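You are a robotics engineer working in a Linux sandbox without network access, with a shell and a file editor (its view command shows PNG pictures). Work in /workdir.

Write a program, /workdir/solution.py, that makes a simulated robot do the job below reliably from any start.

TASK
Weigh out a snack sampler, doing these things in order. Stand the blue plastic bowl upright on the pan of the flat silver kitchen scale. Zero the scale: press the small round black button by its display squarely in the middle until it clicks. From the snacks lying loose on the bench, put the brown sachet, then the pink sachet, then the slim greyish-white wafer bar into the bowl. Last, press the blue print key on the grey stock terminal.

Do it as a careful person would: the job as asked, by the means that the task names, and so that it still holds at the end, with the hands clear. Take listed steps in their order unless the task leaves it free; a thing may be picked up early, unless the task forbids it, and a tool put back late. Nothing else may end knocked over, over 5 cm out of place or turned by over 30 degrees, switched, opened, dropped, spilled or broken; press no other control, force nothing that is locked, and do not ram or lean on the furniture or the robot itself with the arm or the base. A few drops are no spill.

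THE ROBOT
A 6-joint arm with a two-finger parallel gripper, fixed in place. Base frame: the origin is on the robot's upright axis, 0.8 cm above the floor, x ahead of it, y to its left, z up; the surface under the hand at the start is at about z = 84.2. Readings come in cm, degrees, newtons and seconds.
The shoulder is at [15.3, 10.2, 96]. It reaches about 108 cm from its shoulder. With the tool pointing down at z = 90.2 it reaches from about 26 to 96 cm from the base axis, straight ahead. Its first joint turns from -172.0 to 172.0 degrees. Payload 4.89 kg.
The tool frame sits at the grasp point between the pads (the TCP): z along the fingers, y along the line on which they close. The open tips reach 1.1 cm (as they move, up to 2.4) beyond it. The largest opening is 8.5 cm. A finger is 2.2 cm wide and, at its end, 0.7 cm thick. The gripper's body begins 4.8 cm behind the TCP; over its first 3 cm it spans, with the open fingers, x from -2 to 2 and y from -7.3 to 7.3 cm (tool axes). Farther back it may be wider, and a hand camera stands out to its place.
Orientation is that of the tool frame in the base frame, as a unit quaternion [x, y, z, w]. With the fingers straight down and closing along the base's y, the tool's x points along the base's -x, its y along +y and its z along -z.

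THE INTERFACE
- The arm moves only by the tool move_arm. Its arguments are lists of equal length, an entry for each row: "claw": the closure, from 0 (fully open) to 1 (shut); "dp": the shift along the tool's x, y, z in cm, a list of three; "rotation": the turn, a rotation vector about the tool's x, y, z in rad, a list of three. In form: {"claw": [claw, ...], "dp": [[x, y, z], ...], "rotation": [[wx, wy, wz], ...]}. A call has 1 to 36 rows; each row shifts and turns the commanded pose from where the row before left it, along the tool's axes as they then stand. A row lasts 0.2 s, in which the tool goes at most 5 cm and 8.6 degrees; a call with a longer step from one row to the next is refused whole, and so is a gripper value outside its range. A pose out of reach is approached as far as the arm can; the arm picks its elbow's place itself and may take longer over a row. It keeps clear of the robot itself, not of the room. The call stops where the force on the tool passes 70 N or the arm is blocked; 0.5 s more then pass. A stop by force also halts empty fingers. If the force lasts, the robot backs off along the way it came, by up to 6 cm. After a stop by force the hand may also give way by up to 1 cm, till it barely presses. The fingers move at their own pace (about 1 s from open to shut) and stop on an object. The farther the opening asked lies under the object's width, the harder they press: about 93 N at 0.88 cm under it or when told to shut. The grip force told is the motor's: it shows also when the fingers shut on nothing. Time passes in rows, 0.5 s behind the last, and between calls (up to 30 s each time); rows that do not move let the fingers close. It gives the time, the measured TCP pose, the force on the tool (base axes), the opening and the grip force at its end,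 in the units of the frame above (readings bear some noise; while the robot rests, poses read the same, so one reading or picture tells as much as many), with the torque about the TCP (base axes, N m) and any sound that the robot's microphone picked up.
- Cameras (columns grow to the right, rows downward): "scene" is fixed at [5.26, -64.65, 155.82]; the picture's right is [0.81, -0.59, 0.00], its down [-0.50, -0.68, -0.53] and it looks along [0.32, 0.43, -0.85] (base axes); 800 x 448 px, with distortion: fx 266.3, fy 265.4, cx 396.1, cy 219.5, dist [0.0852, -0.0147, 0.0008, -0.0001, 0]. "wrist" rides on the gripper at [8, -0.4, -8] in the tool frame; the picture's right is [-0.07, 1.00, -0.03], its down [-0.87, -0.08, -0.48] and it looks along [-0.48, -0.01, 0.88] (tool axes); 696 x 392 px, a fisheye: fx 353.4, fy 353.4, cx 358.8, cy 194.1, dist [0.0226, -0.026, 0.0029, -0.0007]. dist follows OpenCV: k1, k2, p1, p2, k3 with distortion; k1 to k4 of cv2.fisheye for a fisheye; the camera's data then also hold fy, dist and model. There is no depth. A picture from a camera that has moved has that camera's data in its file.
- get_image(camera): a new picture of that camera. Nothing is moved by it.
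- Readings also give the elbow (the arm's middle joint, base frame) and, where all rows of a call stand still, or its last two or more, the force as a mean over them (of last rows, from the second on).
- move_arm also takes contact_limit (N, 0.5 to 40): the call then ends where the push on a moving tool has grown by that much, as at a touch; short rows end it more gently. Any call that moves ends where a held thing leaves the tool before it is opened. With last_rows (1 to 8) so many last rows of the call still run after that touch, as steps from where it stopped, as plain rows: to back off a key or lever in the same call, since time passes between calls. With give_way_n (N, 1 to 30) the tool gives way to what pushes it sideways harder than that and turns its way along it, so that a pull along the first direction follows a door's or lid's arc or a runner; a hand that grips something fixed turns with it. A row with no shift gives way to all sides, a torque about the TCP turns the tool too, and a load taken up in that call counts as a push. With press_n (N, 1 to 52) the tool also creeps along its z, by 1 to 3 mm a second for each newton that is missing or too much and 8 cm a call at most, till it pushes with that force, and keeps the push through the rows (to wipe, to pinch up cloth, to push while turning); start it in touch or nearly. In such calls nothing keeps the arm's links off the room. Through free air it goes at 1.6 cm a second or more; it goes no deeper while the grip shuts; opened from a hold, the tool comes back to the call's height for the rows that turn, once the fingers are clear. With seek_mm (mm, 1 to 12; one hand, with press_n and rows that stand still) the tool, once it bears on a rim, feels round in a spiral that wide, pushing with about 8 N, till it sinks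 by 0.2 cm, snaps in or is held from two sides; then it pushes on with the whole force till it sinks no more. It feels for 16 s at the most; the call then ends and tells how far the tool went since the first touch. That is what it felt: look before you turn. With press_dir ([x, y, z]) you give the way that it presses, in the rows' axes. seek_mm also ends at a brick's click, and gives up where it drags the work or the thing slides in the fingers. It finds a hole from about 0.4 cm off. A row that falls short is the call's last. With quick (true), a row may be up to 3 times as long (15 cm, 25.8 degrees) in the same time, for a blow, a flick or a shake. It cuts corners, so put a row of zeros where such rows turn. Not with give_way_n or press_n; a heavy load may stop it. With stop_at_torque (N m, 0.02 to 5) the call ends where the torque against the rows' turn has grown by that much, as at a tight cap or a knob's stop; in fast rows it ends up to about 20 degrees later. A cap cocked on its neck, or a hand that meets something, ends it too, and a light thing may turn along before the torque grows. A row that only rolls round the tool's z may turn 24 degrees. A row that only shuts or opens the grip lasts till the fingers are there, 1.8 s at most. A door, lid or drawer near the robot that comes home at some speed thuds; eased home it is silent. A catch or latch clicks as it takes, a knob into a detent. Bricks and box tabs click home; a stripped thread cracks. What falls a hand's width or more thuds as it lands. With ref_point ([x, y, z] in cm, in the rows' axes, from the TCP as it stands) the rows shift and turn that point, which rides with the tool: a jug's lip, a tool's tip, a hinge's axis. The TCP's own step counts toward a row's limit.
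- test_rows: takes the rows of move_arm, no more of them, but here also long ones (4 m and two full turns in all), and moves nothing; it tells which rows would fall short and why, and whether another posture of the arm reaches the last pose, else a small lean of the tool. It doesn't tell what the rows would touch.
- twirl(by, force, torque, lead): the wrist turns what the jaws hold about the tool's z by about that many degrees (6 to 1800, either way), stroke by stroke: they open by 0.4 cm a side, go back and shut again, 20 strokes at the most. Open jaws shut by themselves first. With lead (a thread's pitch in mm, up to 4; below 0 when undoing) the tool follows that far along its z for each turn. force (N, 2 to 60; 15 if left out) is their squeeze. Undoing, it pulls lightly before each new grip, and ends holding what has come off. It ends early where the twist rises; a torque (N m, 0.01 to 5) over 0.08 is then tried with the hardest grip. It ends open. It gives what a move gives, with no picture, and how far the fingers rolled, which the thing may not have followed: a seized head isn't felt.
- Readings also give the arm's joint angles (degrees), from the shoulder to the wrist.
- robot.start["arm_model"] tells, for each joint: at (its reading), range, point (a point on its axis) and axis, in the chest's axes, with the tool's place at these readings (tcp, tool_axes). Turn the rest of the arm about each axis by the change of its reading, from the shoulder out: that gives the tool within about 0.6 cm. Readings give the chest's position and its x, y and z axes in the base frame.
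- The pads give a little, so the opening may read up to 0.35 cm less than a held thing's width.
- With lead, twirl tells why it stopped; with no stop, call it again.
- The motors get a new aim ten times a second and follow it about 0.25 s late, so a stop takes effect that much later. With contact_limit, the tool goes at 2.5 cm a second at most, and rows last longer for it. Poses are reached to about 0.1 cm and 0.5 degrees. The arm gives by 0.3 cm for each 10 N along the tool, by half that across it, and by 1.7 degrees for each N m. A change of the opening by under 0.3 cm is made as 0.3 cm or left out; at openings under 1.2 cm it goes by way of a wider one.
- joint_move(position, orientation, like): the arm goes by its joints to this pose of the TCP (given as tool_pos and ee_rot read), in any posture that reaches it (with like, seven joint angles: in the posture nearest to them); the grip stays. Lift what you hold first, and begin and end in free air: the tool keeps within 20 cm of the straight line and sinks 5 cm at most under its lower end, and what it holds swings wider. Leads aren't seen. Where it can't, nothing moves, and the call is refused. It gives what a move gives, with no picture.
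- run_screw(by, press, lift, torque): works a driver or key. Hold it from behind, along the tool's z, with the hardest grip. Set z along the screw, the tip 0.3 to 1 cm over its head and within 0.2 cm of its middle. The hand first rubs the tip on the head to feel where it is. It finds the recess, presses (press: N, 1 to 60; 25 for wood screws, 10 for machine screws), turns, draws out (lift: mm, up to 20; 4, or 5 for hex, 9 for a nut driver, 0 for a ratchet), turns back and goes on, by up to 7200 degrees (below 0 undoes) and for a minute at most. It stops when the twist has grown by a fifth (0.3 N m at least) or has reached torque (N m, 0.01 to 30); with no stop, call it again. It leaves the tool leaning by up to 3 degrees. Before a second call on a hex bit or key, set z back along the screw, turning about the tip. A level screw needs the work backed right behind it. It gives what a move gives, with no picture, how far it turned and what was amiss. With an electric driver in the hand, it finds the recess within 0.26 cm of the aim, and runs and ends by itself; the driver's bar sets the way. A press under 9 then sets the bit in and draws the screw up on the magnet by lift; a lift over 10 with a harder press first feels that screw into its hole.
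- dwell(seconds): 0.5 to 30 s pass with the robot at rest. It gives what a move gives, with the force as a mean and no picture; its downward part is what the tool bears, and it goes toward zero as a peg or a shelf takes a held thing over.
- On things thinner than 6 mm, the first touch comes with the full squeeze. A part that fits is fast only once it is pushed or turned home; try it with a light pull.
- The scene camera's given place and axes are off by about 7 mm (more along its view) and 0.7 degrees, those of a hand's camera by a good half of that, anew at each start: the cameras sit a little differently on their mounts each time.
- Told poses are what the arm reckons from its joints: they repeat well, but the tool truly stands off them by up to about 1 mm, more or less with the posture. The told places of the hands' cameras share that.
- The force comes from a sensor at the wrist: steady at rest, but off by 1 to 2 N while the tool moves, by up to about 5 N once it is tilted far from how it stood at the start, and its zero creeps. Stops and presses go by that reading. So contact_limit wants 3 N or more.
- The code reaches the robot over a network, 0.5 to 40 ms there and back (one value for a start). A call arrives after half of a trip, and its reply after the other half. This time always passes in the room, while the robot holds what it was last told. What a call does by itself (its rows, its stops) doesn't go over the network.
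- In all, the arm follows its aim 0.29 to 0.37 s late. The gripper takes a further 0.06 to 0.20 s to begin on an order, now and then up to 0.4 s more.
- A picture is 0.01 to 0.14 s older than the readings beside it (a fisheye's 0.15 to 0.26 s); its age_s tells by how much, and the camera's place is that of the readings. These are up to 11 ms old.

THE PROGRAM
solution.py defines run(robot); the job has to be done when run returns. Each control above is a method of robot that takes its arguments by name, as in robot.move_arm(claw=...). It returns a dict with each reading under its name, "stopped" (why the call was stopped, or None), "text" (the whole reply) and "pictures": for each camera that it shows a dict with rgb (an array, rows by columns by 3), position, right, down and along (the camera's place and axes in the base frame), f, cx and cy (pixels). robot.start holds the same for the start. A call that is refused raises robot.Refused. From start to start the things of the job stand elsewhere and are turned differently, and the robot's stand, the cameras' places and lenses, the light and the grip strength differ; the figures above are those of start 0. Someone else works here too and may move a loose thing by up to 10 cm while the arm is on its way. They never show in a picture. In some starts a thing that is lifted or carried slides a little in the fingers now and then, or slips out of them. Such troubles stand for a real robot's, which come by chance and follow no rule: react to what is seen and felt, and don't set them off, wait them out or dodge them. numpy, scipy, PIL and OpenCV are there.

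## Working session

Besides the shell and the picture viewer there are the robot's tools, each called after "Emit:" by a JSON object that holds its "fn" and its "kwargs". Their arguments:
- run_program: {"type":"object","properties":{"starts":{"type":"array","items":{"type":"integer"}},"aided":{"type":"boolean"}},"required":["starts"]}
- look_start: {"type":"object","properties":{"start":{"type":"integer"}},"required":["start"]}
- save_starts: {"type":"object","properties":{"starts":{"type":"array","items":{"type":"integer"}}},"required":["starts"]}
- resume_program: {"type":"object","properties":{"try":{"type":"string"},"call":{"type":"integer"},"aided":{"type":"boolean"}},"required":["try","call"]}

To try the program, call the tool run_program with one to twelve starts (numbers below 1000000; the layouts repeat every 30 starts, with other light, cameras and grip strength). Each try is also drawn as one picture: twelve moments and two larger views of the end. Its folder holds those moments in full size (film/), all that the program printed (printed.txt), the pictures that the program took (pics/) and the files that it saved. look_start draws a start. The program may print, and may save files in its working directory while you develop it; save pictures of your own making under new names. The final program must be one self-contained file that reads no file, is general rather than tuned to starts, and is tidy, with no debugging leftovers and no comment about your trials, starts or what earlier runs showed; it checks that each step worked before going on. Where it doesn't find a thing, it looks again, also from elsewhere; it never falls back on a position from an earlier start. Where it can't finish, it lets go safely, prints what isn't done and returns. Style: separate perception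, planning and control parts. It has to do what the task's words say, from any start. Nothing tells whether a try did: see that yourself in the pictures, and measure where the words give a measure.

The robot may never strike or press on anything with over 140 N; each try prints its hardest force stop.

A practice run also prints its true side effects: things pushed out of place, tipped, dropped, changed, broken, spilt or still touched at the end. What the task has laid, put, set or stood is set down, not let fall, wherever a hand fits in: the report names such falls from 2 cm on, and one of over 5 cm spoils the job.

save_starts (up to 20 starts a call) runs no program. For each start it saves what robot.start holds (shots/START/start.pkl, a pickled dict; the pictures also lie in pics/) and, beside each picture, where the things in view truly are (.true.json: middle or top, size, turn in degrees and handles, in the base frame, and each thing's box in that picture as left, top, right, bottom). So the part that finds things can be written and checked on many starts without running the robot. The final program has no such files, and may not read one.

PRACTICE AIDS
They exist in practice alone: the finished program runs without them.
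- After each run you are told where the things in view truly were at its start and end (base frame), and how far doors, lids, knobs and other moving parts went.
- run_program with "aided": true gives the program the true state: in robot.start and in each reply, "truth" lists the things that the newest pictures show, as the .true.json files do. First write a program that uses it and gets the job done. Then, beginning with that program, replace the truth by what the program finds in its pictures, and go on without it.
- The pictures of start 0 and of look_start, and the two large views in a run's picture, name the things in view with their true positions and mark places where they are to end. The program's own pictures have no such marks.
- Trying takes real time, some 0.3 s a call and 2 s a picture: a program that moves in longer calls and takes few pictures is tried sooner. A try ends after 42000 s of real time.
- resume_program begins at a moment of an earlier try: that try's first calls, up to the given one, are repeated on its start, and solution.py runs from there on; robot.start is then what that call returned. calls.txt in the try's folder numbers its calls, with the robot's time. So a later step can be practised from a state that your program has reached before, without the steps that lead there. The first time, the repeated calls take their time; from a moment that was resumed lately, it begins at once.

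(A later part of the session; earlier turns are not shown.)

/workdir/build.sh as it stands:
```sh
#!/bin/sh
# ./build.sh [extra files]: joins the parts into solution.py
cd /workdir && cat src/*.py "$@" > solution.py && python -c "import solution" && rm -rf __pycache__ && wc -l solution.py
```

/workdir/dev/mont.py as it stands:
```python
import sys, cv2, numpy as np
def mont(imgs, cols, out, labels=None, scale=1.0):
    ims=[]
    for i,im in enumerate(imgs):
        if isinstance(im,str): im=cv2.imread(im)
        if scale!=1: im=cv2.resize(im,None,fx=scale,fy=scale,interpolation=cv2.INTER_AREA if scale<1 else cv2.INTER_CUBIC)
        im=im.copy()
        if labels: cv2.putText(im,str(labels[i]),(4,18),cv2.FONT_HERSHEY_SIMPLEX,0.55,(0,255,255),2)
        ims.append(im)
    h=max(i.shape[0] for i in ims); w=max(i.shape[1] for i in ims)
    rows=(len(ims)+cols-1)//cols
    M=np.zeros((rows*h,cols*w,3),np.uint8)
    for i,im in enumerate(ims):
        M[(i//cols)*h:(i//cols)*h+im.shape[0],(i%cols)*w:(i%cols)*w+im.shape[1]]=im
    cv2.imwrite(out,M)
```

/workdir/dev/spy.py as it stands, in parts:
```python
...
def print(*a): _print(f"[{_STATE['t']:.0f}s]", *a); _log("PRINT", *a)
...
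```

View /workdir/view/final051.png

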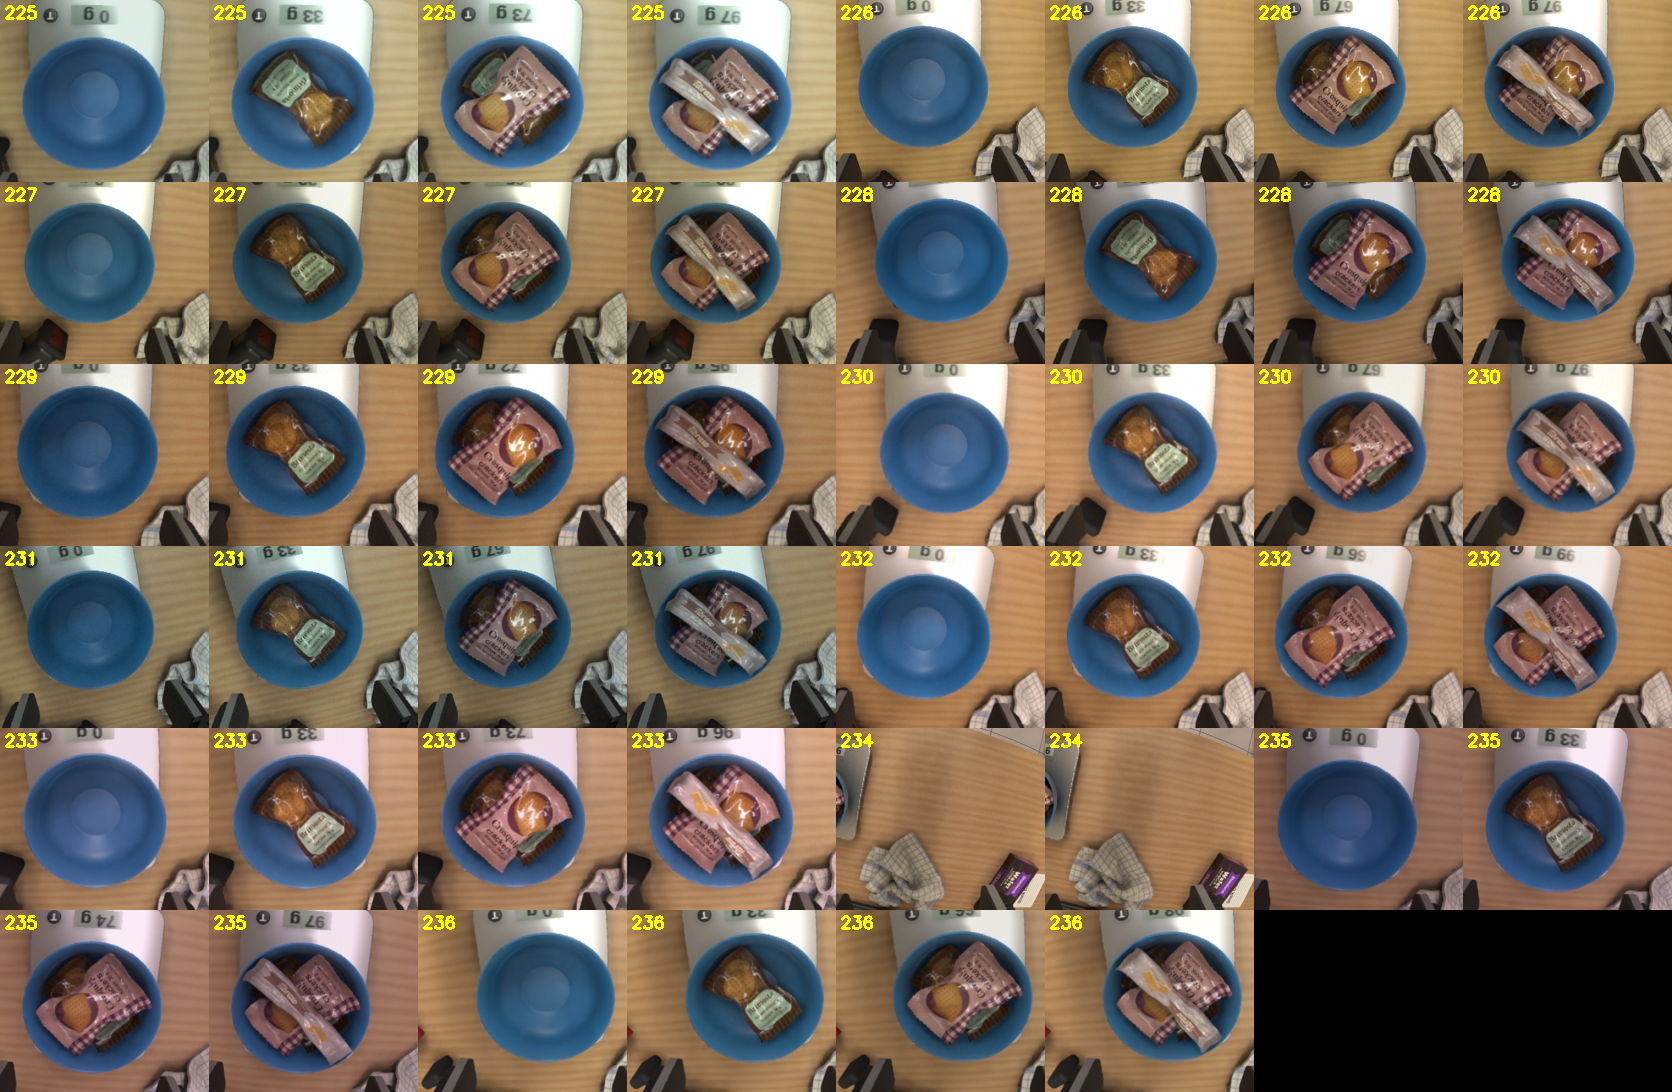

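View /workdir/view/tare051.png

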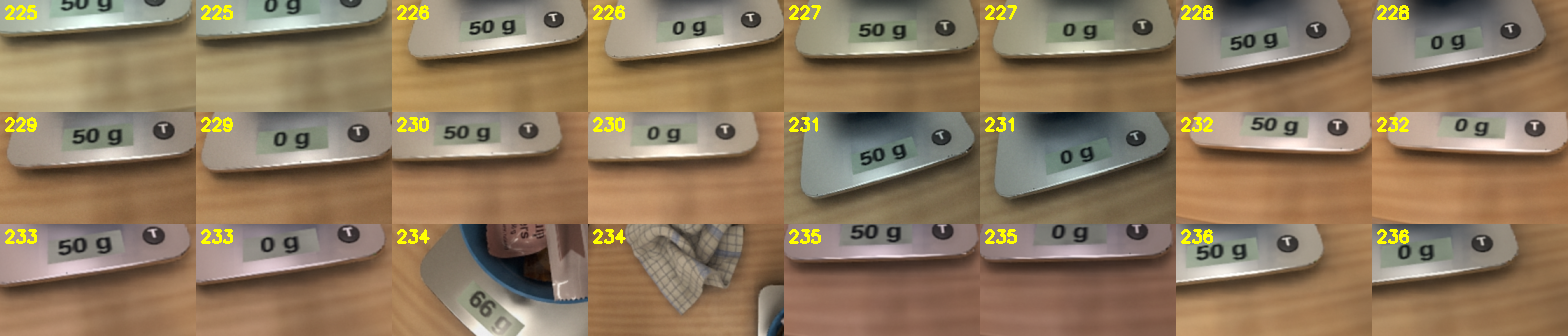

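```bash
cd /workdir && ls runs/051_start234 runs/051_start234/pics | head -80; cat runs/051_start234/printed.txt; wc -l runs/051_start234/calls.txt; cat dev/t_final.py; ls runs/051_start233/pics | wc -l
```

```text
runs/051_start234:
calls.txt
film
film.png
pics
printed.txt
solution.py

runs/051_start234/pics:
000_scene.json
000_scene.png
000_wrist.json
000_wrist.png
001_scene.json
001_scene.png
003_wrist.json
003_wrist.png
006_wrist.json
006_wrist.png
011_wrist.json
011_wrist.png
016_wrist.json
016_wrist.png
019_wrist.json
019_wrist.png
023_wrist.json
023_wrist.png
027_wrist.json
027_wrist.png
030_wrist.json
030_wrist.png
034_wrist.json
034_wrist.png
037_wrist.json
037_wrist.png
041_wrist.json
041_wrist.png
045_wrist.json
045_wrist.png
049_wrist.json
049_wrist.png
054_wrist.json
054_wrist.png
074_wrist.json
074_wrist.png
077_wrist.json
077_wrist.png
082_wrist.json
082_wrist.png
085_wrist.json
085_wrist.png
099_wrist.json
099_wrist.png
102_wrist.json
102_wrist.png
107_wrist.json
107_wrist.png
120_wrist.json
120_wrist.png
138_wrist.json
138_wrist.png
142_wrist.json
142_wrist.png
146_wrist.json
146_wrist.png
155_wrist.json
155_wrist.png
160_wrist.json
160_wrist.png
165_wrist.json
165_wrist.png
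173_wrist.json
173_wrist.png
177_wrist.json
177_wrist.png
181_wrist.json
181_wrist.png
190_wrist.json
190_wrist.png
194_wrist.json
All steps are done.
220 runs/051_start234/calls.txt
from mont import mont
import glob,cv2,sys,json,numpy as np
ims=[];lab=[]
for d in sorted(glob.glob(f'/workdir/runs/{sys.argv[1]}_*')):
    fs=sorted(glob.glob(d+'/pics/*_wrist.png')); P=[np.array(json.load(open(f[:-3]+'json'))['position']) for f in fs]
    ks=[k for k in range(len(fs)) if np.linalg.norm(P[k]-P[-3])<1.5]
    for k in ks[:3]+ks[-1:]:
        ims.append(cv2.imread(fs[k])[:330,170:550]); lab.append(d.split('start')[-1])
mont(ims,8,'/workdir/view/b.png',lab,0.55)
92
```

```bash
cd /workdir && cat dev/probe.py; tail -12 runs/051_start236/calls.txt | cut -c1-220; echo; tail -12 runs/051_start233/calls.txt | cut -c1-220; cat runs/051_start236/printed.txt
```

```text
def run(robot):
    print({k: robot.start.get(k) for k in ("stopped", "heard", "tool_pos", "wrist_force", "wrist_torque", "grip_width", "gripper_force")})
    print([t for t in robot.start["truth"] if "tare" in t["name"]])
    robot.get_image(camera="wrist")
191 242.4 s test_rows
192 244.3 s move_arm
193 245.3 s dwell
194 245.3 s get_image
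195 245.7 s test_rows
196 247.8 s move_arm
197 248.8 s move_arm
198 250.5 s move_arm
199 254.5 s move_arm
200 255.4 s move_arm
201 256.5 s move_arm
202 258.6 s move_arm

191 253.8 s test_rows
192 255.5 s move_arm
193 256.5 s dwell
194 256.5 s get_image
195 256.8 s test_rows
196 258.9 s move_arm
197 259.8 s move_arm
198 261.5 s move_arm
199 265.6 s move_arm
200 266.5 s move_arm
201 267.6 s move_arm
202 269.7 s move_arm
Setback while trying to put the pink sachet into the bowl: the pink sachet isn't where it was seen
All steps are done.
```

```bash
cd /workdir/dev && python - <<'E'
from mont import mont
import glob,cv2
fs=sorted(glob.glob('/workdir/runs/051_start234/pics/*_wrist.png'))
fs=[f for f in fs if int(f.split('/')[-1][:3])>=74]
print(len(fs))
mont([cv2.imread(f) for f in fs],5,'/workdir/view/b.png',[f.split('/')[-1][:3] for f in fs],0.5)
E
tail -40 ../runs/051_start234/calls.txt | tr '\n' ';'
```

```text
28
181 206.6 s move_arm;182 207.9 s move_arm;183 208.9 s dwell;184 208.9 s get_image;185 212.7 s move_arm;186 213.7 s dwell;187 213.7 s get_image;188 214.7 s move_arm;189 217.0 s move_arm;190 218.3 s move_arm;191 220.2 s move_arm;192 222.3 s move_arm;193 224.0 s move_arm;194 225.0 s dwell;195 225.0 s get_image;196 226.8 s get_image;197 227.7 s test_rows;198 229.4 s move_arm;199 230.4 s dwell;200 230.4 s get_image;201 230.8 s test_rows;202 232.5 s move_arm;203 233.5 s dwell;204 233.5 s get_image;205 233.8 s test_rows;206 235.7 s move_arm;207 236.7 s dwell;208 236.7 s get_image;209 236.8 s test_rows;210 238.5 s move_arm;211 239.5 s dwell;212 239.6 s get_image;213 239.8 s test_rows;214 241.9 s move_arm;215 242.8 s move_arm;216 244.5 s move_arm;217 248.4 s move_arm;218 249.3 s move_arm;219 250.4 s move_arm;220 252.5 s move_arm;
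```

View /workdir/view/b.png

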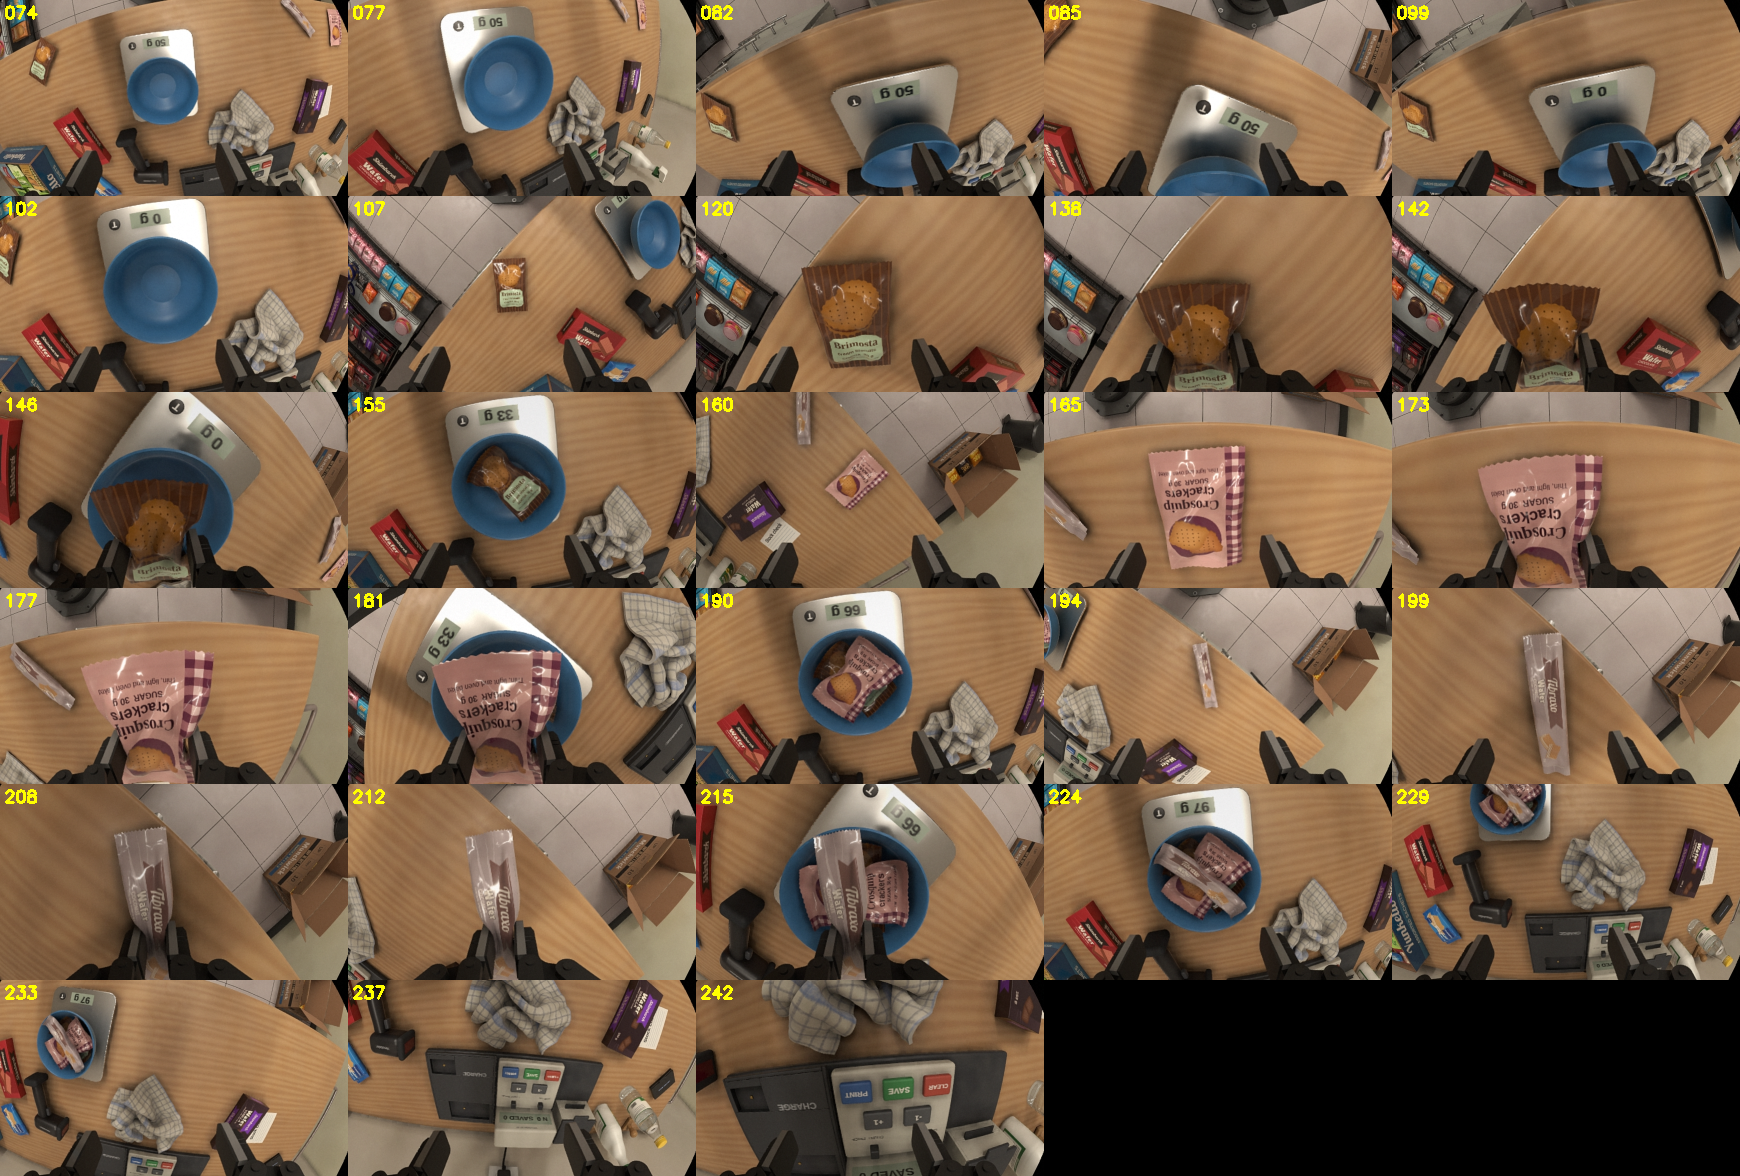

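```bash
cd /workdir && grep -n "def press" -A48 solution.py | sed -n 1,150p; ls runs/051_start236/film
```

```text
865:def pressing_poses(spot, yaw):
866-    """Poses with the shut fingertips on a key, the upright one first."""
867-    return [Pose(spot, attitude(yaw, lean, bearing(spot))).backed(tip_reach(0.0))
868-            for lean in (0.0, 8.0, 16.0)]
869-
870-
871-# ======================================================================================
872-# Control
873-# ======================================================================================
874-
875-ROWS_PER_CALL = 36
876-TOUCH_FORCE = 3.5
877-PRESS_FORCES = (8, 16, 26, 38, 52)
878-
879-
880-class Setback(Exception):
881-    """A step didn't go as planned."""
882-
883-
884-def closure(opening):
885-    return float(np.clip(1 - opening / FULL_OPENING, 0, 1))
886-
887-
888-class Arm:
889-    """Moves the tool by poses in the base frame, and keeps the newest readings."""
890-
891-    def __init__(self, robot):
892-        self.robot, self.mount = robot, Mount()
893-        self._note(robot.start)
894-        self.claw = closure(self.opening)
895-
896-    def _note(self, reply):
897-        self.pose = Pose(np.array(reply["tool_pos"], float),
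898-                         Rotation.from_quat(reply["ee_rot"]).as_matrix())
899-        self.opening = reply["grip_width"]
900-        return reply
901-
902-    def _path(self, waypoints, step, turn=8.0):
903-        path = [self.pose]
904-        for goal in waypoints:
905-            path += poses_between(path[-1], goal, step, turn)
906-        return path
907-
908-    def _rows(self, path):
909-        pairs = list(zip(path, path[1:]))
910-        return {"claw": [self.claw] * len(pairs),
911-                "dp": [a.to_tool(b.point).tolist() for a, b in pairs],
912-                "rotation": [Rotation.from_matrix(a.axes.T @ b.axes).as_rotvec().tolist()
913-                             for a, b in pairs]}
--
1284:    def press(self, pose):
1285-        """Press a key with the shut fingers; tells whether it clicked."""
1286-        self.arm.grip(0.0)
1287-        self.arm.move(pose.backed(2.5))
1288-        if self.arm.feel(pose.backed(0.6), step=0.4):
1289-            raise Setback("the fingers met something over the key")
1290-        clicked = self.arm.push_till_click(pose.backed(-1.5))
1291-        self.arm.move(pose.backed(3.0))
1292-        return clicked
1293-
1294-    def zero_scale(self):
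1295-        yaw = bearing(self.scale.pan - self.scale.button)
1296-        above = pressing_poses(self.scale.button, yaw)[0].backed(7.5)
1297-        self.arm.travel(above, self.lookout.floor)
1298-        view = self.arm.look()
1299-        button = find_button(view, self.scale.button, 1.5)
1300-        if button is None or bowl_crowds_button(view, self.scale):
1301-            self.stand_bowl()
1302-            raise Setback("the button wasn't seen to lie free")
1303-        clicked = self.press(pressing_poses(button, yaw)[0])
1304-        self.clear_hand()
1305-        width = reading_width(self.look_at_scale(), self.scale)
1306-        if not (clicked if width is None else width < ZERO_WIDTH):
1307-            raise Setback("the scale doesn't show zero")
1308-        self.contents = self.look_into_bowl()
1309-
1310-    def look_into_bowl(self):
1311-        """A chart of the bowl's contents; a bowl that has been shifted is first stood anew."""
1312-        above = Pose(self.rim.centre, attitude(bearing(self.rim.centre))).backed(12.0)
1313-        self.arm.travel(above, self.lookout.floor)
1314-        self.arm.grip(FULL_OPENING)
1315-        view = self.arm.look()
1316-        with suppress(Setback):
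1317-            self.rim = rim_again(view, self.rim)
1318-            if self.bowl_stands():
1319-                return bowl_contents(view, self.rim)
1320-        self.stand_bowl()
1321-        raise Setback("the bowl had been shifted")
1322-
1323-    def lies_in_bowl(self, snack, just_laid):
1324-        """Whether the bowl has gained something of the snack's size, within its rim.
1325-
1326-        Unless it was just laid there, it also has to be known by its colour. A snack
1327-        that can't be laid any better may jut out with its smaller part."""
1328-        contents = self.look_into_bowl()
1329-        *areas, tone = addition(self.contents, contents, self.rim.radius)
1330-        inside, outside = np.divide(areas, np.prod(snack.design.body.size))
1331-        overhang = 0.15 if self.searches[snack.name] < 3 else inside
1332-        known = just_laid or snack_with_tone(tone) is snack
--
1421:    def press_print(self):
1422-        def best_pose(key):
1423-            return self.arm.first_reachable(pressing_poses(key.point, key.angle - 90),
1424-                                            key.point[2] + 9.0)
1425-
1426-        rough = self.lookout.find([PRINT_KEY])
1427-        key = self.lookout.find_close(rough, raised(best_pose(rough), rough.point[2] + 9.0))
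1428-        if not self.press(best_pose(key)):
1429-            raise Setback("the key didn't click")
1430-
1431-
1432-def run(robot):
1433-    job = Job(robot)
1434-    left = list(job.steps())
1435-    while left and job.persist(*left[0]):
1436-        left.pop(0)
1437-    job.clear_hand()
1438-    print("Not done: " + "; ".join(name for name, _ in left) if left else "All steps are done.")
00_0s.png
01_11s.png
02_31s.png
03_49s.png
04_67s.png
05_85s.png
06_111s.png
07_136s.png
08_162s.png
09_193s.png
10_230s.png
11_259s.png
```

View /workdir/runs/051_start236/film.png

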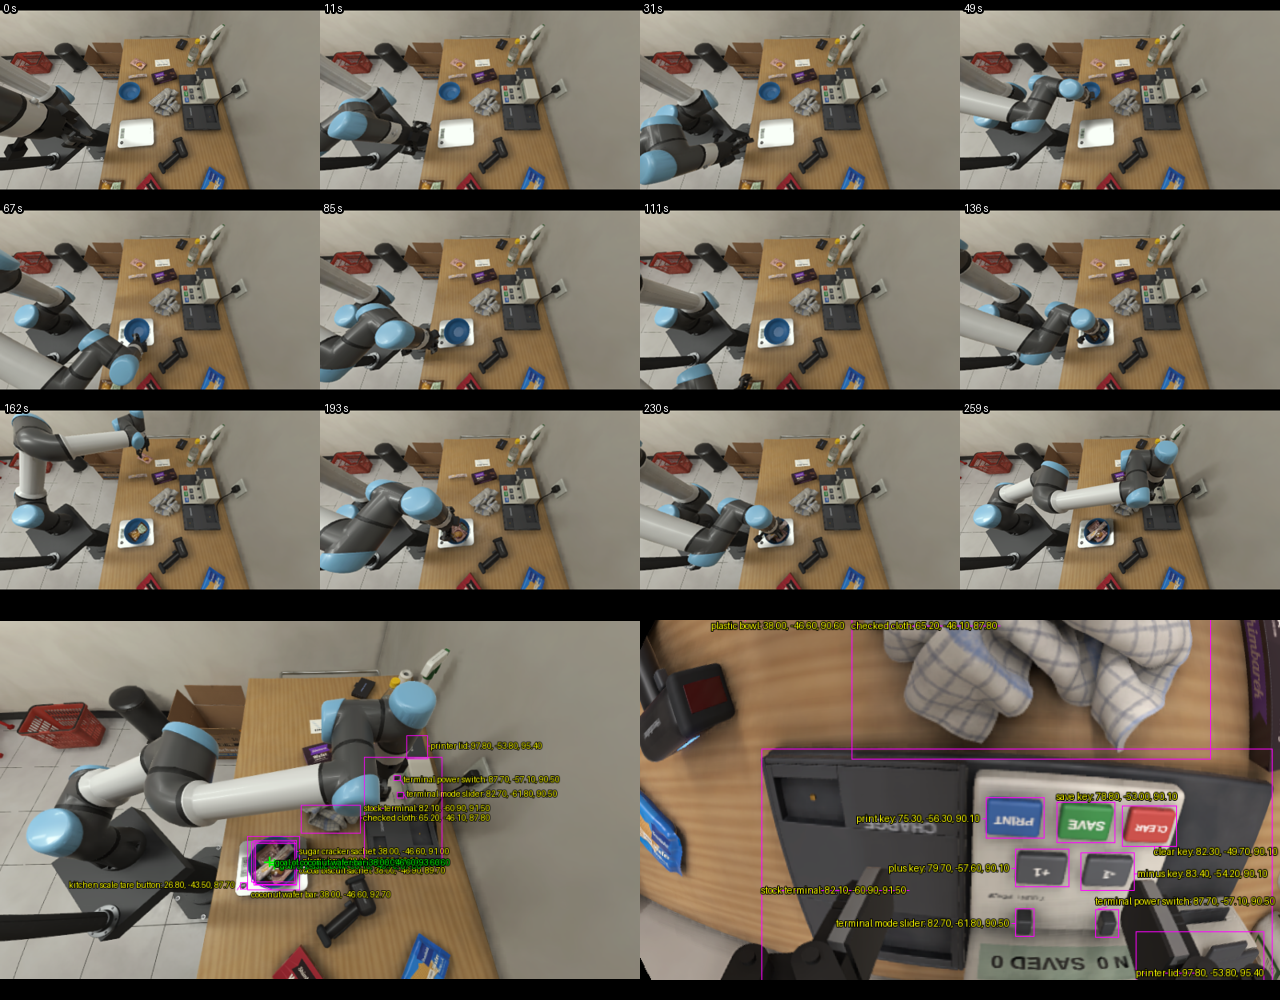

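```bash
cd /workdir && grep -n "def push_till_click" -A24 solution.py; cat > dev/probe2.py <<'E'


def run(robot):
    print({k: robot.start.get(k) for k in ("stopped", "heard", "tool_pos", "ee_rot", "wrist_force", "wrist_torque", "grip_width")})
    print(robot.start["text"][:900])
    print([t for t in robot.start["truth"] if " key" in t["name"]])
    r = robot.get_image(camera="wrist")
    print([t for t in r["truth"] if "print key" in t["name"]])
E
./build.sh dev/probe2.py
```

```text
946:    def push_till_click(self, goal):
947-        """Creep to a touch, then push harder and harder; tells whether a click was heard."""
948-        def clicks(path, **options):
949-            return "click" in str(self._follow(path, **options).get("heard"))
950-
951-        return (clicks(self._path([goal], step=0.08), contact_limit=PRESS_FORCES[0])
952-                or any(clicks([self.pose] * 8, press_n=force) for force in PRESS_FORCES))
953-
954-    def grip(self, opening):
955-        self.claw = closure(opening)
956-        if abs(self.opening - opening) > 0.15:
957-            self._follow([self.pose] * 2)
958-
959-    def pinch(self, opening):
960-        """Shut the fingers with their tips held level, so that they get under a low thing."""
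961-        for _ in range(3):
962-            count = 2 + int(abs(self.opening - opening) / 0.35)
963-            widths = np.linspace(self.opening, opening, count)
964-            path = [self.pose.backed(tip_reach(width) - tip_reach(widths[0])) for width in widths]
965-            rows = self._rows(path) | {"claw": [closure(width) for width in widths[1:]]}
966-            self.claw = closure(opening)
967-            if not self._note(self.robot.move_arm(**rows))["stopped"]:
968-                return
969-
970-    def holds(self):
1446 solution.py
```

Emit:
{"fn": "resume_program", "kwargs": {"try": "051_start236", "call": 200, "aided": true}}

```text
start 236: the program ran to its end; ended at 255 s after 1 calls; force stops 0; side effects: none; picture: runs/052_start236/film.png
truly, at the start (base frame, cm): plastic bowl middle [53.4, -21.8, 88.8], turned 164.0 degrees; kitchen scale pan top [38.1, -46.7, 87.6], turned -134.0 degrees; kitchen scale tare button middle [26.8, -43.5, 87.7], slid to -0.0 (shut 0.0, open 0.2); cocoa biscuit sachet middle [9.2, -56.2, 86.6], turned 39.0 degrees; sugar cracker sachet middle [77.4, -4.1, 86.6], turned -172.0 degrees; coconut wafer bar middle [68.0, -13.3, 86.7], turned 51.0 degrees; print key middle [75.3, -56.3, 90.1], slid to -0.0 (shut 0.0, open 0.3); kitchen scale middle [36.8, -45.5, 86.7], turned -134.0 degrees
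truly, at the end (base frame, cm): plastic bowl middle [38.0, -46.6, 90.6], turned 167.0 degrees; kitchen scale pan top [38.1, -46.7, 87.6], turned -134.0 degrees; kitchen scale tare button middle [26.8, -43.5, 87.7], slid to -0.0 (shut 0.0, open 0.2); cocoa biscuit sachet middle [38.0, -46.9, 89.7]; sugar cracker sachet middle [38.0, -46.6, 91.0]; coconut wafer bar middle [38.0, -46.6, 92.7]; print key middle [75.3, -56.3, 90.1], slid to -0.0 (shut 0.0, open 0.3); plus key middle [79.7, -57.6, 90.1], slid to -0.0 (shut 0.0, open 0.3); save key middle [78.8, -53.0, 90.1], slid to -0.0 (shut 0.0, open 0.3); minus key middle [83.4, -54.2, 90.1], slid to -0.0 (shut 0.0, open 0.3); terminal mode slider middle [82.7, -61.8, 90.5], slid to 0.0 (shut 0.0, open 1.6); clear key middle [82.3, -49.7, 90.1], slid to -0.0 (shut 0.0, open 0.3); stock terminal middle [82.1, -60.9, 91.5], turned -137.0 degrees; terminal power switch middle [87.7, -57.1, 90.5], slid to 1.6 (shut 0.0, open 1.6); checked cloth middle [65.2, -46.1, 87.8], its own corners [[70.8, -55.1, 86.1], [59.2, -54.3, 86.1], [57.0, -36.3, 86.1], [76.5, -48.1, 90.2]], 36% lying open; foot charging pin middle [64.2, -67.5, 87.7], slid to -0.0 (shut 0.0, open 0.3)
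truly, parts that move: kitchen scale tare button slides from 0 (shut) to 2 (open) mm: -0 at the start, -0 to 1.6 on the way, -0 at the end; print key slides from 0 (shut) to 3 (open) mm: -0 at the start, -0 to -0 on the way, -0 at the end; scanner trigger slides from 0 (shut) to 4 (open) mm: -0 at the start, -0 to -0 on the way, -0 at the end; top bench drawer slides from 0 (shut) to 495 (open) mm: 0 at the start, 0 to 0 on the way, 0 at the end; save key slides from 0 (shut) to 3 (open) mm: -0 at the start, -0 to -0 on the way, -0 at the end; clear key slides from 0 (shut) to 3 (open) mm: -0 at the start, -0 to -0 on the way, -0 at the end; plus key slides from 0 (shut) to 3 (open) mm: -0 at the start, -0 to -0 on the way, -0 at the end; minus key slides from 0 (shut) to 3 (open) mm: -0 at the start, -0 to -0 on the way, -0 at the end
{'stopped': None, 'heard': None, 'tool_pos': [75.21, -56.19, 95.52], 'ee_rot': [0.392, 0.92, 0.0, -0.001], 'wrist_force': [-0.4, 1.1, 0.5], 'wrist_torque': [-0.16, -0.05, 0.02], 'grip_width': 0.0}
time: 255.4
tool_pos: [75.21, -56.19, 95.52]
ee_rot: [0.392, 0.92, 0.0, -0.001]
wrist_force: [-0.4, 1.1, 0.5]
wrist_torque: [-0.16, -0.05, 0.02]
grip_width: 0.0
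gripper_force: 29.4
joint angles: [-47.7, 72.5, 0.0, 1.3, 73.7, 90.0, -1.6]
elbow: [33.8, -29.49, 108.79]
joints allow a turn about the tool's z of: [170.0, -170.0]
chest position: [-0.01, -0.01, 96.01]
chest axes: [[1.0, 0.0, 0.0], [0.0, 1.0, 0.0], [0.0, 0.0, 1.0]]
[{'name': 'print key', 'centre': [75.3, -56.3, 90.1], 'moves': 'slides', 'axis': [0.0, 0.0, -1.0], 'now': -0.0, 'shut_open': [0.0, 0.3]}, {'name': 'plus key', 'centre': [79.7, -57.6, 90.1], 'moves': 'slides', 'axis': [0.0, 0.0, -1.0], 'now': -0.0, 'shut_open': [0.0, 0.3]}, {'name': 'save key', 'centre': [78.8, -53.0, 90.1], 'moves': 'slides', 'axis': [0.0, 0.0, -1.0], 'now': -0.0, 'shut_open': [0.0, 0.3]}, {'name': 'minus key', 'centre': [83.4, -54.2, 90.1], 'moves': 'slides', 'axis': [0.0, 0.0, -1.0], 'now': -0.0, 'shut_open': [0.0, 0.3]}, {'name': 'clear key', 'centre': [82.3, -49.7, 90.1], 'moves': 'slides', 'axis': [0.0, 0.0, -1.0], 'now': -0.0, 'shut_open': [0.0, 0.3]}]
[{'name': 'print key', 'centre': [75.3, -56.3, 90.1], 'moves': 'slides', 'axis': [0.0, 0.0, -1.0], 'now': -0.0, 'shut_open': [0.0, 0.3]}]
```

Emit:
{"fn": "resume_program", "kwargs": {"try": "051_start236", "call": 199, "aided": true}}

```text
start 236: the program ran to its end; ended at 255 s after 1 calls; force stops 0; side effects: print key is still touched; picture: runs/053_start236/film.png
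truly, at the start (base frame, cm): plastic bowl middle [53.4, -21.8, 88.8], turned 164.0 degrees; kitchen scale pan top [38.1, -46.7, 87.6], turned -134.0 degrees; kitchen scale tare button middle [26.8, -43.5, 87.7], slid to -0.0 (shut 0.0, open 0.2); cocoa biscuit sachet middle [9.2, -56.2, 86.6], turned 39.0 degrees; sugar cracker sachet middle [77.4, -4.1, 86.6], turned -172.0 degrees; coconut wafer bar middle [68.0, -13.3, 86.7], turned 51.0 degrees; print key middle [75.3, -56.3, 90.1], slid to -0.0 (shut 0.0, open 0.3); kitchen scale middle [36.8, -45.5, 86.7], turned -134.0 degrees
truly, at the end (base frame, cm): plastic bowl middle [38.0, -46.6, 90.6], turned 167.0 degrees; kitchen scale pan top [38.1, -46.7, 87.6], turned -134.0 degrees; kitchen scale tare button middle [26.8, -43.5, 87.7], slid to -0.0 (shut 0.0, open 0.2); cocoa biscuit sachet middle [38.0, -46.9, 89.7]; sugar cracker sachet middle [38.0, -46.6, 91.0]; coconut wafer bar middle [38.0, -46.6, 92.7]; print key middle [75.3, -56.3, 90.1], slid to -0.0 (shut 0.0, open 0.3); plus key middle [79.7, -57.6, 90.1], slid to -0.0 (shut 0.0, open 0.3); save key middle [78.8, -53.0, 90.1], slid to -0.0 (shut 0.0, open 0.3); minus key middle [83.4, -54.2, 90.1], slid to -0.0 (shut 0.0, open 0.3); terminal mode slider middle [82.7, -61.8, 90.5], slid to 0.0 (shut 0.0, open 1.6); clear key middle [82.3, -49.7, 90.1], slid to -0.0 (shut 0.0, open 0.3); stock terminal middle [82.1, -60.9, 91.5], turned -137.0 degrees; checked cloth middle [65.2, -46.1, 87.8], its own corners [[70.8, -55.1, 86.1], [59.2, -54.3, 86.1], [57.0, -36.3, 86.1], [76.5, -48.1, 90.2]], 36% lying open; foot charging pin middle [64.2, -67.5, 87.7], slid to -0.0 (shut 0.0, open 0.3); printer lid middle [97.8, -53.8, 95.4], turned to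 -0.0 degrees (shut 0.0, open 105.0)
truly, parts that move: kitchen scale tare button slides from 0 (shut) to 2 (open) mm: -0 at the start, -0 to 1.6 on the way, -0 at the end; print key slides from 0 (shut) to 3 (open) mm: -0 at the start, -0 to -0 on the way, -0 at the end; scanner trigger slides from 0 (shut) to 4 (open) mm: -0 at the start, -0 to -0 on the way, -0 at the end; top bench drawer slides from 0 (shut) to 495 (open) mm: 0 at the start, 0 to 0 on the way, 0 at the end; save key slides from 0 (shut) to 3 (open) mm: -0 at the start, -0 to -0 on the way, -0 at the end; clear key slides from 0 (shut) to 3 (open) mm: -0 at the start, -0 to -0 on the way, -0 at the end; plus key slides from 0 (shut) to 3 (open) mm: -0 at the start, -0 to -0 on the way, -0 at the end; minus key slides from 0 (shut) to 3 (open) mm: -0 at the start, -0 to -0 on the way, -0 at the end
{'stopped': "stopped in row 17: the force on the tool changed by as much as was asked; the commanded pose now lies on the row's line, as far along as the tool got", 'heard': 'click', 'tool_pos': [75.14, -56.28, 92.89], 'ee_rot': [0.392, 0.92, 0.0, -0.001], 'wrist_force': [0.5, 2.4, 2.8], 'wrist_torque': [-0.38, 0.03, 0.01], 'grip_width': 0.0}
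time: 254.5
tool_pos: [75.14, -56.28, 92.89]
ee_rot: [0.392, 0.92, 0.0, -0.001]
wrist_force: [0.5, 2.4, 2.8]
wrist_torque: [-0.38, 0.03, 0.01]
grip_width: 0.0
gripper_force: 31.4
joint angles: [-47.8, 67.7, 0.0, 15.0, 82.6, 90.0, -1.7]
elbow: [32.9, -28.69, 112.09]
joints allow a turn about the tool's z of: [170.0, -170.0]
chest position: [-0.02, -0.01, 96.01]
chest axes: [[1.0, 0.0, 0.0001], [0.0, 1.0, -0.0001], [-0.0001, 0.0001, 1.0]]
heard: click
stopped in row 17: the force on the tool changed by as much as was asked; the commanded pose now lies on the row's line, as far along as the tool got
[{'name': 'print key', 'centre': [75.3, -56.3, 90.1], 'moves': 'slides', 'axis': [0.0, 0.0, -1.0], 'now': -0.0, 'shut_open': [0.0, 0.3]}, {'name': 'plus key', 'centre': [79.7, -57.6, 90.1], 'moves': 'slides', 'axis': [0.0, 0.0, -1.0], 'now': -0.0, 'shut_open': [0.0, 0.3]}, {'name': 'save key', 'centre': [78.8, -53.0, 90.1], 'moves': 'slides', 'axis': [0.0, 0.0, -1.0], 'now': -0.0, 'shut_open': [0.0, 0.3]}, {'name': 'minus key', 'centre': [83.4, -54.2, 90.1], 'moves': 'slides', 'axis': [0.0, 0.0, -1.0], 'now': -0.0, 'shut_open': [0.0, 0.3]}, {'name': 'clear key', 'centre': [82.3, -49.7, 90.1], 'moves': 'slides', 'axis': [0.0, 0.0, -1.0], 'now': -0.0, 'shut_open': [0.0, 0.3]}]
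[{'name': 'print key', 'centre': [75.3, -56.3, 90.1], 'moves': 'slides', 'axis': [0.0, 0.0, -1.0], 'now': -0.0, 'shut_open': [0.0, 0.3]}]
```

Emit:
{"fn": "resume_program", "kwargs": {"try": "051_start233", "call": 199, "aided": true}}

```text
start 233: the program ran to its end; ended at 266 s after 1 calls; force stops 0; side effects: print key is still touched; picture: runs/054_start233/film.png
truly, at the start (base frame, cm): plastic bowl middle [40.6, -13.4, 87.1], turned 143.0 degrees; kitchen scale pan top [36.1, -37.8, 85.8], turned -131.0 degrees; kitchen scale tare button middle [24.6, -35.2, 85.9], slid to -0.0 (shut 0.0, open 0.2); cocoa biscuit sachet middle [3.8, -51.7, 84.9], turned -8.0 degrees; sugar cracker sachet middle [76.4, 3.9, 84.9], turned 33.0 degrees; coconut wafer bar middle [60.8, -3.1, 84.9], turned 58.0 degrees; print key middle [73.1, -44.2, 88.3], slid to -0.0 (shut 0.0, open 0.3); kitchen scale middle [34.7, -36.7, 84.9], turned -131.0 degrees; scanner trigger middle [39.6, -60.9, 87.3], slid to -0.0 (shut 0.0, open 0.4); barcode scanner middle [38.3, -59.3, 87.3], turned -164.0 degrees; checked cloth middle [62.2, -34.9, 86.0], its own corners [[68.5, -43.4, 84.3], [56.9, -43.5, 84.4], [53.2, -25.8, 84.3], [73.6, -35.9, 88.4]], 36% lying open
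truly, at the end (base frame, cm): plastic bowl middle [35.9, -37.5, 88.9], turned 147.0 degrees; kitchen scale pan top [36.1, -37.8, 85.8], turned -131.0 degrees; kitchen scale tare button middle [24.6, -35.2, 85.9], slid to -0.0 (shut 0.0, open 0.2); cocoa biscuit sachet middle [35.9, -37.6, 87.9]; sugar cracker sachet middle [35.9, -37.5, 89.3]; coconut wafer bar middle [36.0, -37.4, 90.8]; print key middle [73.1, -44.2, 88.2], slid to 0.07 (shut 0.0, open 0.3); plus key middle [77.6, -45.1, 88.3], slid to -0.0 (shut 0.0, open 0.3); save key middle [76.4, -40.6, 88.3], slid to -0.0 (shut 0.0, open 0.3); minus key middle [81.0, -41.4, 88.3], slid to -0.0 (shut 0.0, open 0.3); terminal mode slider middle [80.9, -49.1, 88.8], slid to 0.0 (shut 0.0, open 1.6); clear key middle [79.6, -37.0, 88.3], slid to -0.0 (shut 0.0, open 0.3); stock terminal middle [80.3, -48.2, 89.8], turned -132.0 degrees; terminal power switch middle [85.6, -44.0, 88.8], slid to 1.6 (shut 0.0, open 1.6); checked cloth middle [62.2, -34.9, 86.0], its own corners [[68.5, -43.4, 84.3], [56.9, -43.5, 84.4], [53.2, -25.8, 84.3], [73.6, -35.9, 88.4]], 36% lying open; foot charging pin middle [63.0, -56.3, 86.0], slid to -0.0 (shut 0.0, open 0.3)
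truly, parts that move: kitchen scale tare button slides from 0 (shut) to 2 (open) mm: -0 at the start, -0 to 1.6 on the way, -0 at the end; print key slides from 0 (shut) to 3 (open) mm: -0 at the start, -0 to 0.7 on the way, 0.7 at the end; scanner trigger slides from 0 (shut) to 4 (open) mm: -0 at the start, -0 to -0 on the way, -0 at the end; save key slides from 0 (shut) to 3 (open) mm: -0 at the start, -0 to -0 on the way, -0 at the end; plus key slides from 0 (shut) to 3 (open) mm: -0 at the start, -0 to -0 on the way, -0 at the end; clear key slides from 0 (shut) to 3 (open) mm: -0 at the start, -0 to -0 on the way, -0 at the end; minus key slides from 0 (shut) to 3 (open) mm: -0 at the start, -0 to -0 on the way, -0 at the end; ink pad lid turns from 0 (shut) to 170 (open) degrees: -0 at the start, -0 to -0 on the way, -0 at the end
{'stopped': "stopped in row 18: the force on the tool changed by as much as was asked; the commanded pose now lies on the row's line, as far along as the tool got", 'heard': 'click', 'tool_pos': [73.08, -44.11, 91.02], 'ee_rot': [0.358, 0.934, 0.001, 0.002], 'wrist_force': [0.2, -0.3, 4.4], 'wrist_torque': [0.12, 0.07, -0.02], 'grip_width': 0.0}
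time: 265.6
tool_pos: [73.08, -44.11, 91.02]
ee_rot: [0.358, 0.934, 0.001, 0.002]
wrist_force: [0.2, -0.3, 4.4]
wrist_torque: [0.12, 0.07, -0.02]
grip_width: 0.0
gripper_force: 83.1
joint angles: [-43.0, 47.1, 0.0, 57.3, 104.6, 89.8, -1.0]
elbow: [29.3, -20.7, 124.91]
joints allow a turn about the tool's z of: [170.0, -170.0]
chest position: [-0.01, 0.01, 96.01]
chest axes: [[1.0, 0.0, 0.0001], [0.0, 1.0, -0.0001], [-0.0001, 0.0001, 1.0]]
heard: click
stopped in row 18: the force on the tool changed by as much as was asked; the commanded pose now lies on the row's line, as far along as the tool got
[{'name': 'print key', 'centre': [73.1, -44.2, 88.2], 'moves': 'slides', 'axis': [0.0, 0.0, -1.0], 'now': 0.07, 'shut_open': [0.0, 0.3]}, {'name': 'plus key', 'centre': [77.6, -45.1, 88.3], 'moves': 'slides', 'axis': [0.0, 0.0, -1.0], 'now': -0.0, 'shut_open': [0.0, 0.3]}, {'name': 'save key', 'centre': [76.4, -40.6, 88.3], 'moves': 'slides', 'axis': [0.0, 0.0, -1.0], 'now': -0.0, 'shut_open': [0.0, 0.3]}, {'name': 'minus key', 'centre': [81.0, -41.4, 88.3], 'moves': 'slides', 'axis': [0.0, 0.0, -1.0], 'now': -0.0, 'shut_open': [0.0, 0.3]}, {'name': 'clear key', 'centre': [79.6, -37.0, 88.3], 'moves': 'slides', 'axis': [0.0, 0.0, -1.0], 'now': -0.0, 'shut_open': [0.0, 0.3]}]
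[{'name': 'print key', 'centre': [73.1, -44.2, 88.2], 'moves': 'slides', 'axis': [0.0, 0.0, -1.0], 'now': 0.07, 'shut_open': [0.0, 0.3]}]
```

```bash
cd /workdir && cat > dev/probe3.py <<'E'


def run(robot):
    print(robot.start["tool_pos"], robot.start["wrist_force"])
    for k in range(26):
        r = robot.move_arm(claw=[1.0] * 3, dp=[[0, 0, 0.06], [0, 0, 0], [0, 0, 0]], rotation=[[0, 0, 0]] * 3)
        t = robot.get_image(camera="wrist")["truth"]
        now = [x["now"] for x in t if x["name"] == "print key"]
        print(k, r["tool_pos"][2], r["wrist_force"], r.get("heard"), now)
        if r["wrist_force"][2] > 11:
            break
    robot.move_arm(claw=[1.0] * 2, dp=[[0, 0, -1.5]] * 2, rotation=[[0, 0, 0]] * 2)
E
./build.sh dev/probe3.py
```

```text
1450 solution.py
```

Emit:
{"fn": "resume_program", "kwargs": {"try": "051_start236", "call": 198, "aided": true}}

```text
start 236: the program ran to its end; ended at 285 s after 51 calls; force stops 0; side effects: none; picture: runs/055_start236/film.png
truly, at the start (base frame, cm): plastic bowl middle [53.4, -21.8, 88.8], turned 164.0 degrees; kitchen scale pan top [38.1, -46.7, 87.6], turned -134.0 degrees; kitchen scale tare button middle [26.8, -43.5, 87.7], slid to -0.0 (shut 0.0, open 0.2); cocoa biscuit sachet middle [9.2, -56.2, 86.6], turned 39.0 degrees; sugar cracker sachet middle [77.4, -4.1, 86.6], turned -172.0 degrees; coconut wafer bar middle [68.0, -13.3, 86.7], turned 51.0 degrees; print key middle [75.3, -56.3, 90.1], slid to -0.0 (shut 0.0, open 0.3); kitchen scale middle [36.8, -45.5, 86.7], turned -134.0 degrees
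truly, at the end (base frame, cm): plastic bowl middle [38.0, -46.6, 90.6], turned 167.0 degrees; kitchen scale pan top [38.1, -46.7, 87.6], turned -134.0 degrees; kitchen scale tare button middle [26.8, -43.5, 87.7], slid to -0.0 (shut 0.0, open 0.2); cocoa biscuit sachet middle [38.0, -46.9, 89.7]; sugar cracker sachet middle [38.0, -46.6, 91.0]; coconut wafer bar middle [38.0, -46.6, 92.7]; print key middle [75.3, -56.3, 90.1], slid to -0.0 (shut 0.0, open 0.3); plus key middle [79.7, -57.6, 90.1], slid to -0.0 (shut 0.0, open 0.3); save key middle [78.8, -53.0, 90.1], slid to -0.0 (shut 0.0, open 0.3); minus key middle [83.4, -54.2, 90.1], slid to -0.0 (shut 0.0, open 0.3); terminal mode slider middle [82.7, -61.8, 90.5], slid to 0.0 (shut 0.0, open 1.6); clear key middle [82.3, -49.7, 90.1], slid to -0.0 (shut 0.0, open 0.3); stock terminal middle [82.1, -60.9, 91.5], turned -137.0 degrees; checked cloth middle [65.2, -46.1, 87.8], its own corners [[70.8, -55.1, 86.1], [59.2, -54.3, 86.1], [57.0, -36.3, 86.1], [76.5, -48.1, 90.2]], 36% lying open; foot charging pin middle [64.2, -67.5, 87.7], slid to -0.0 (shut 0.0, open 0.3); printer lid middle [97.8, -53.8, 95.4], turned to -0.0 degrees (shut 0.0, open 105.0)
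truly, parts that move: kitchen scale tare button slides from 0 (shut) to 2 (open) mm: -0 at the start, -0 to 1.6 on the way, -0 at the end; print key slides from 0 (shut) to 3 (open) mm: -0 at the start, -0 to 3 on the way, -0 at the end; scanner trigger slides from 0 (shut) to 4 (open) mm: -0 at the start, -0 to -0 on the way, -0 at the end; top bench drawer slides from 0 (shut) to 495 (open) mm: 0 at the start, 0 to 0 on the way, 0 at the end; save key slides from 0 (shut) to 3 (open) mm: -0 at the start, -0 to -0 on the way, -0 at the end; clear key slides from 0 (shut) to 3 (open) mm: -0 at the start, -0 to -0 on the way, -0 at the end; plus key slides from 0 (shut) to 3 (open) mm: -0 at the start, -0 to -0 on the way, -0 at the end; minus key slides from 0 (shut) to 3 (open) mm: -0 at the start, -0 to -0 on the way, -0 at the end
[75.1, -56.25, 93.44] [-0.1, 0.8, 0.2]
0 93.33 [0.3, 0.4, 0.3] None [-0.0]
1 93.33 [0.6, 0.5, 0.6] None [-0.0]
2 93.26 [0.2, 1.3, 0.5] None [-0.0]
3 93.25 [-0.1, 1.2, 0.5] None [-0.0]
4 93.16 [-0.5, 1.0, 0.2] None [-0.0]
5 93.05 [-0.7, 0.7, 0.4] None [-0.0]
6 93.05 [-0.5, 0.7, 0.6] None [-0.0]
7 92.98 [-0.3, 1.8, 0.0] None [-0.0]
8 92.98 [-0.3, 1.7, 0.1] None [-0.0]
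9 92.92 [-0.3, 1.9, 1.4] None [-0.0]
10 92.92 [0.3, 1.6, 2.8] None [-0.0]
11 92.9 [-1.1, 0.3, 4.2] None [0.02]
12 92.9 [-1.3, 0.4, 4.2] None [0.02]
13 92.82 [0.3, 0.1, 5.1] None [0.07]
14 92.83 [0.5, 0.4, 5.2] None [0.07]
15 92.82 [-2.6, 3.0, 5.3] None [0.07]
16 92.79 [-1.7, 2.7, 6.3] None [0.1]
17 92.77 [-0.1, 0.5, 6.8] None [0.12]
18 92.73 [-0.3, 1.4, 7.8] None [0.16]
19 92.73 [-0.3, 1.1, 7.9] None [0.16]
20 92.72 [-0.1, 1.3, 8.2] click [0.18]
21 92.64 [-0.2, 1.3, 9.4] None [0.23]
22 92.64 [0.0, 1.4, 9.6] None [0.23]
23 92.62 [0.0, 1.4, 9.8] None [0.25]
24 92.57 [0.3, 1.1, 11.6] None [0.3]
```

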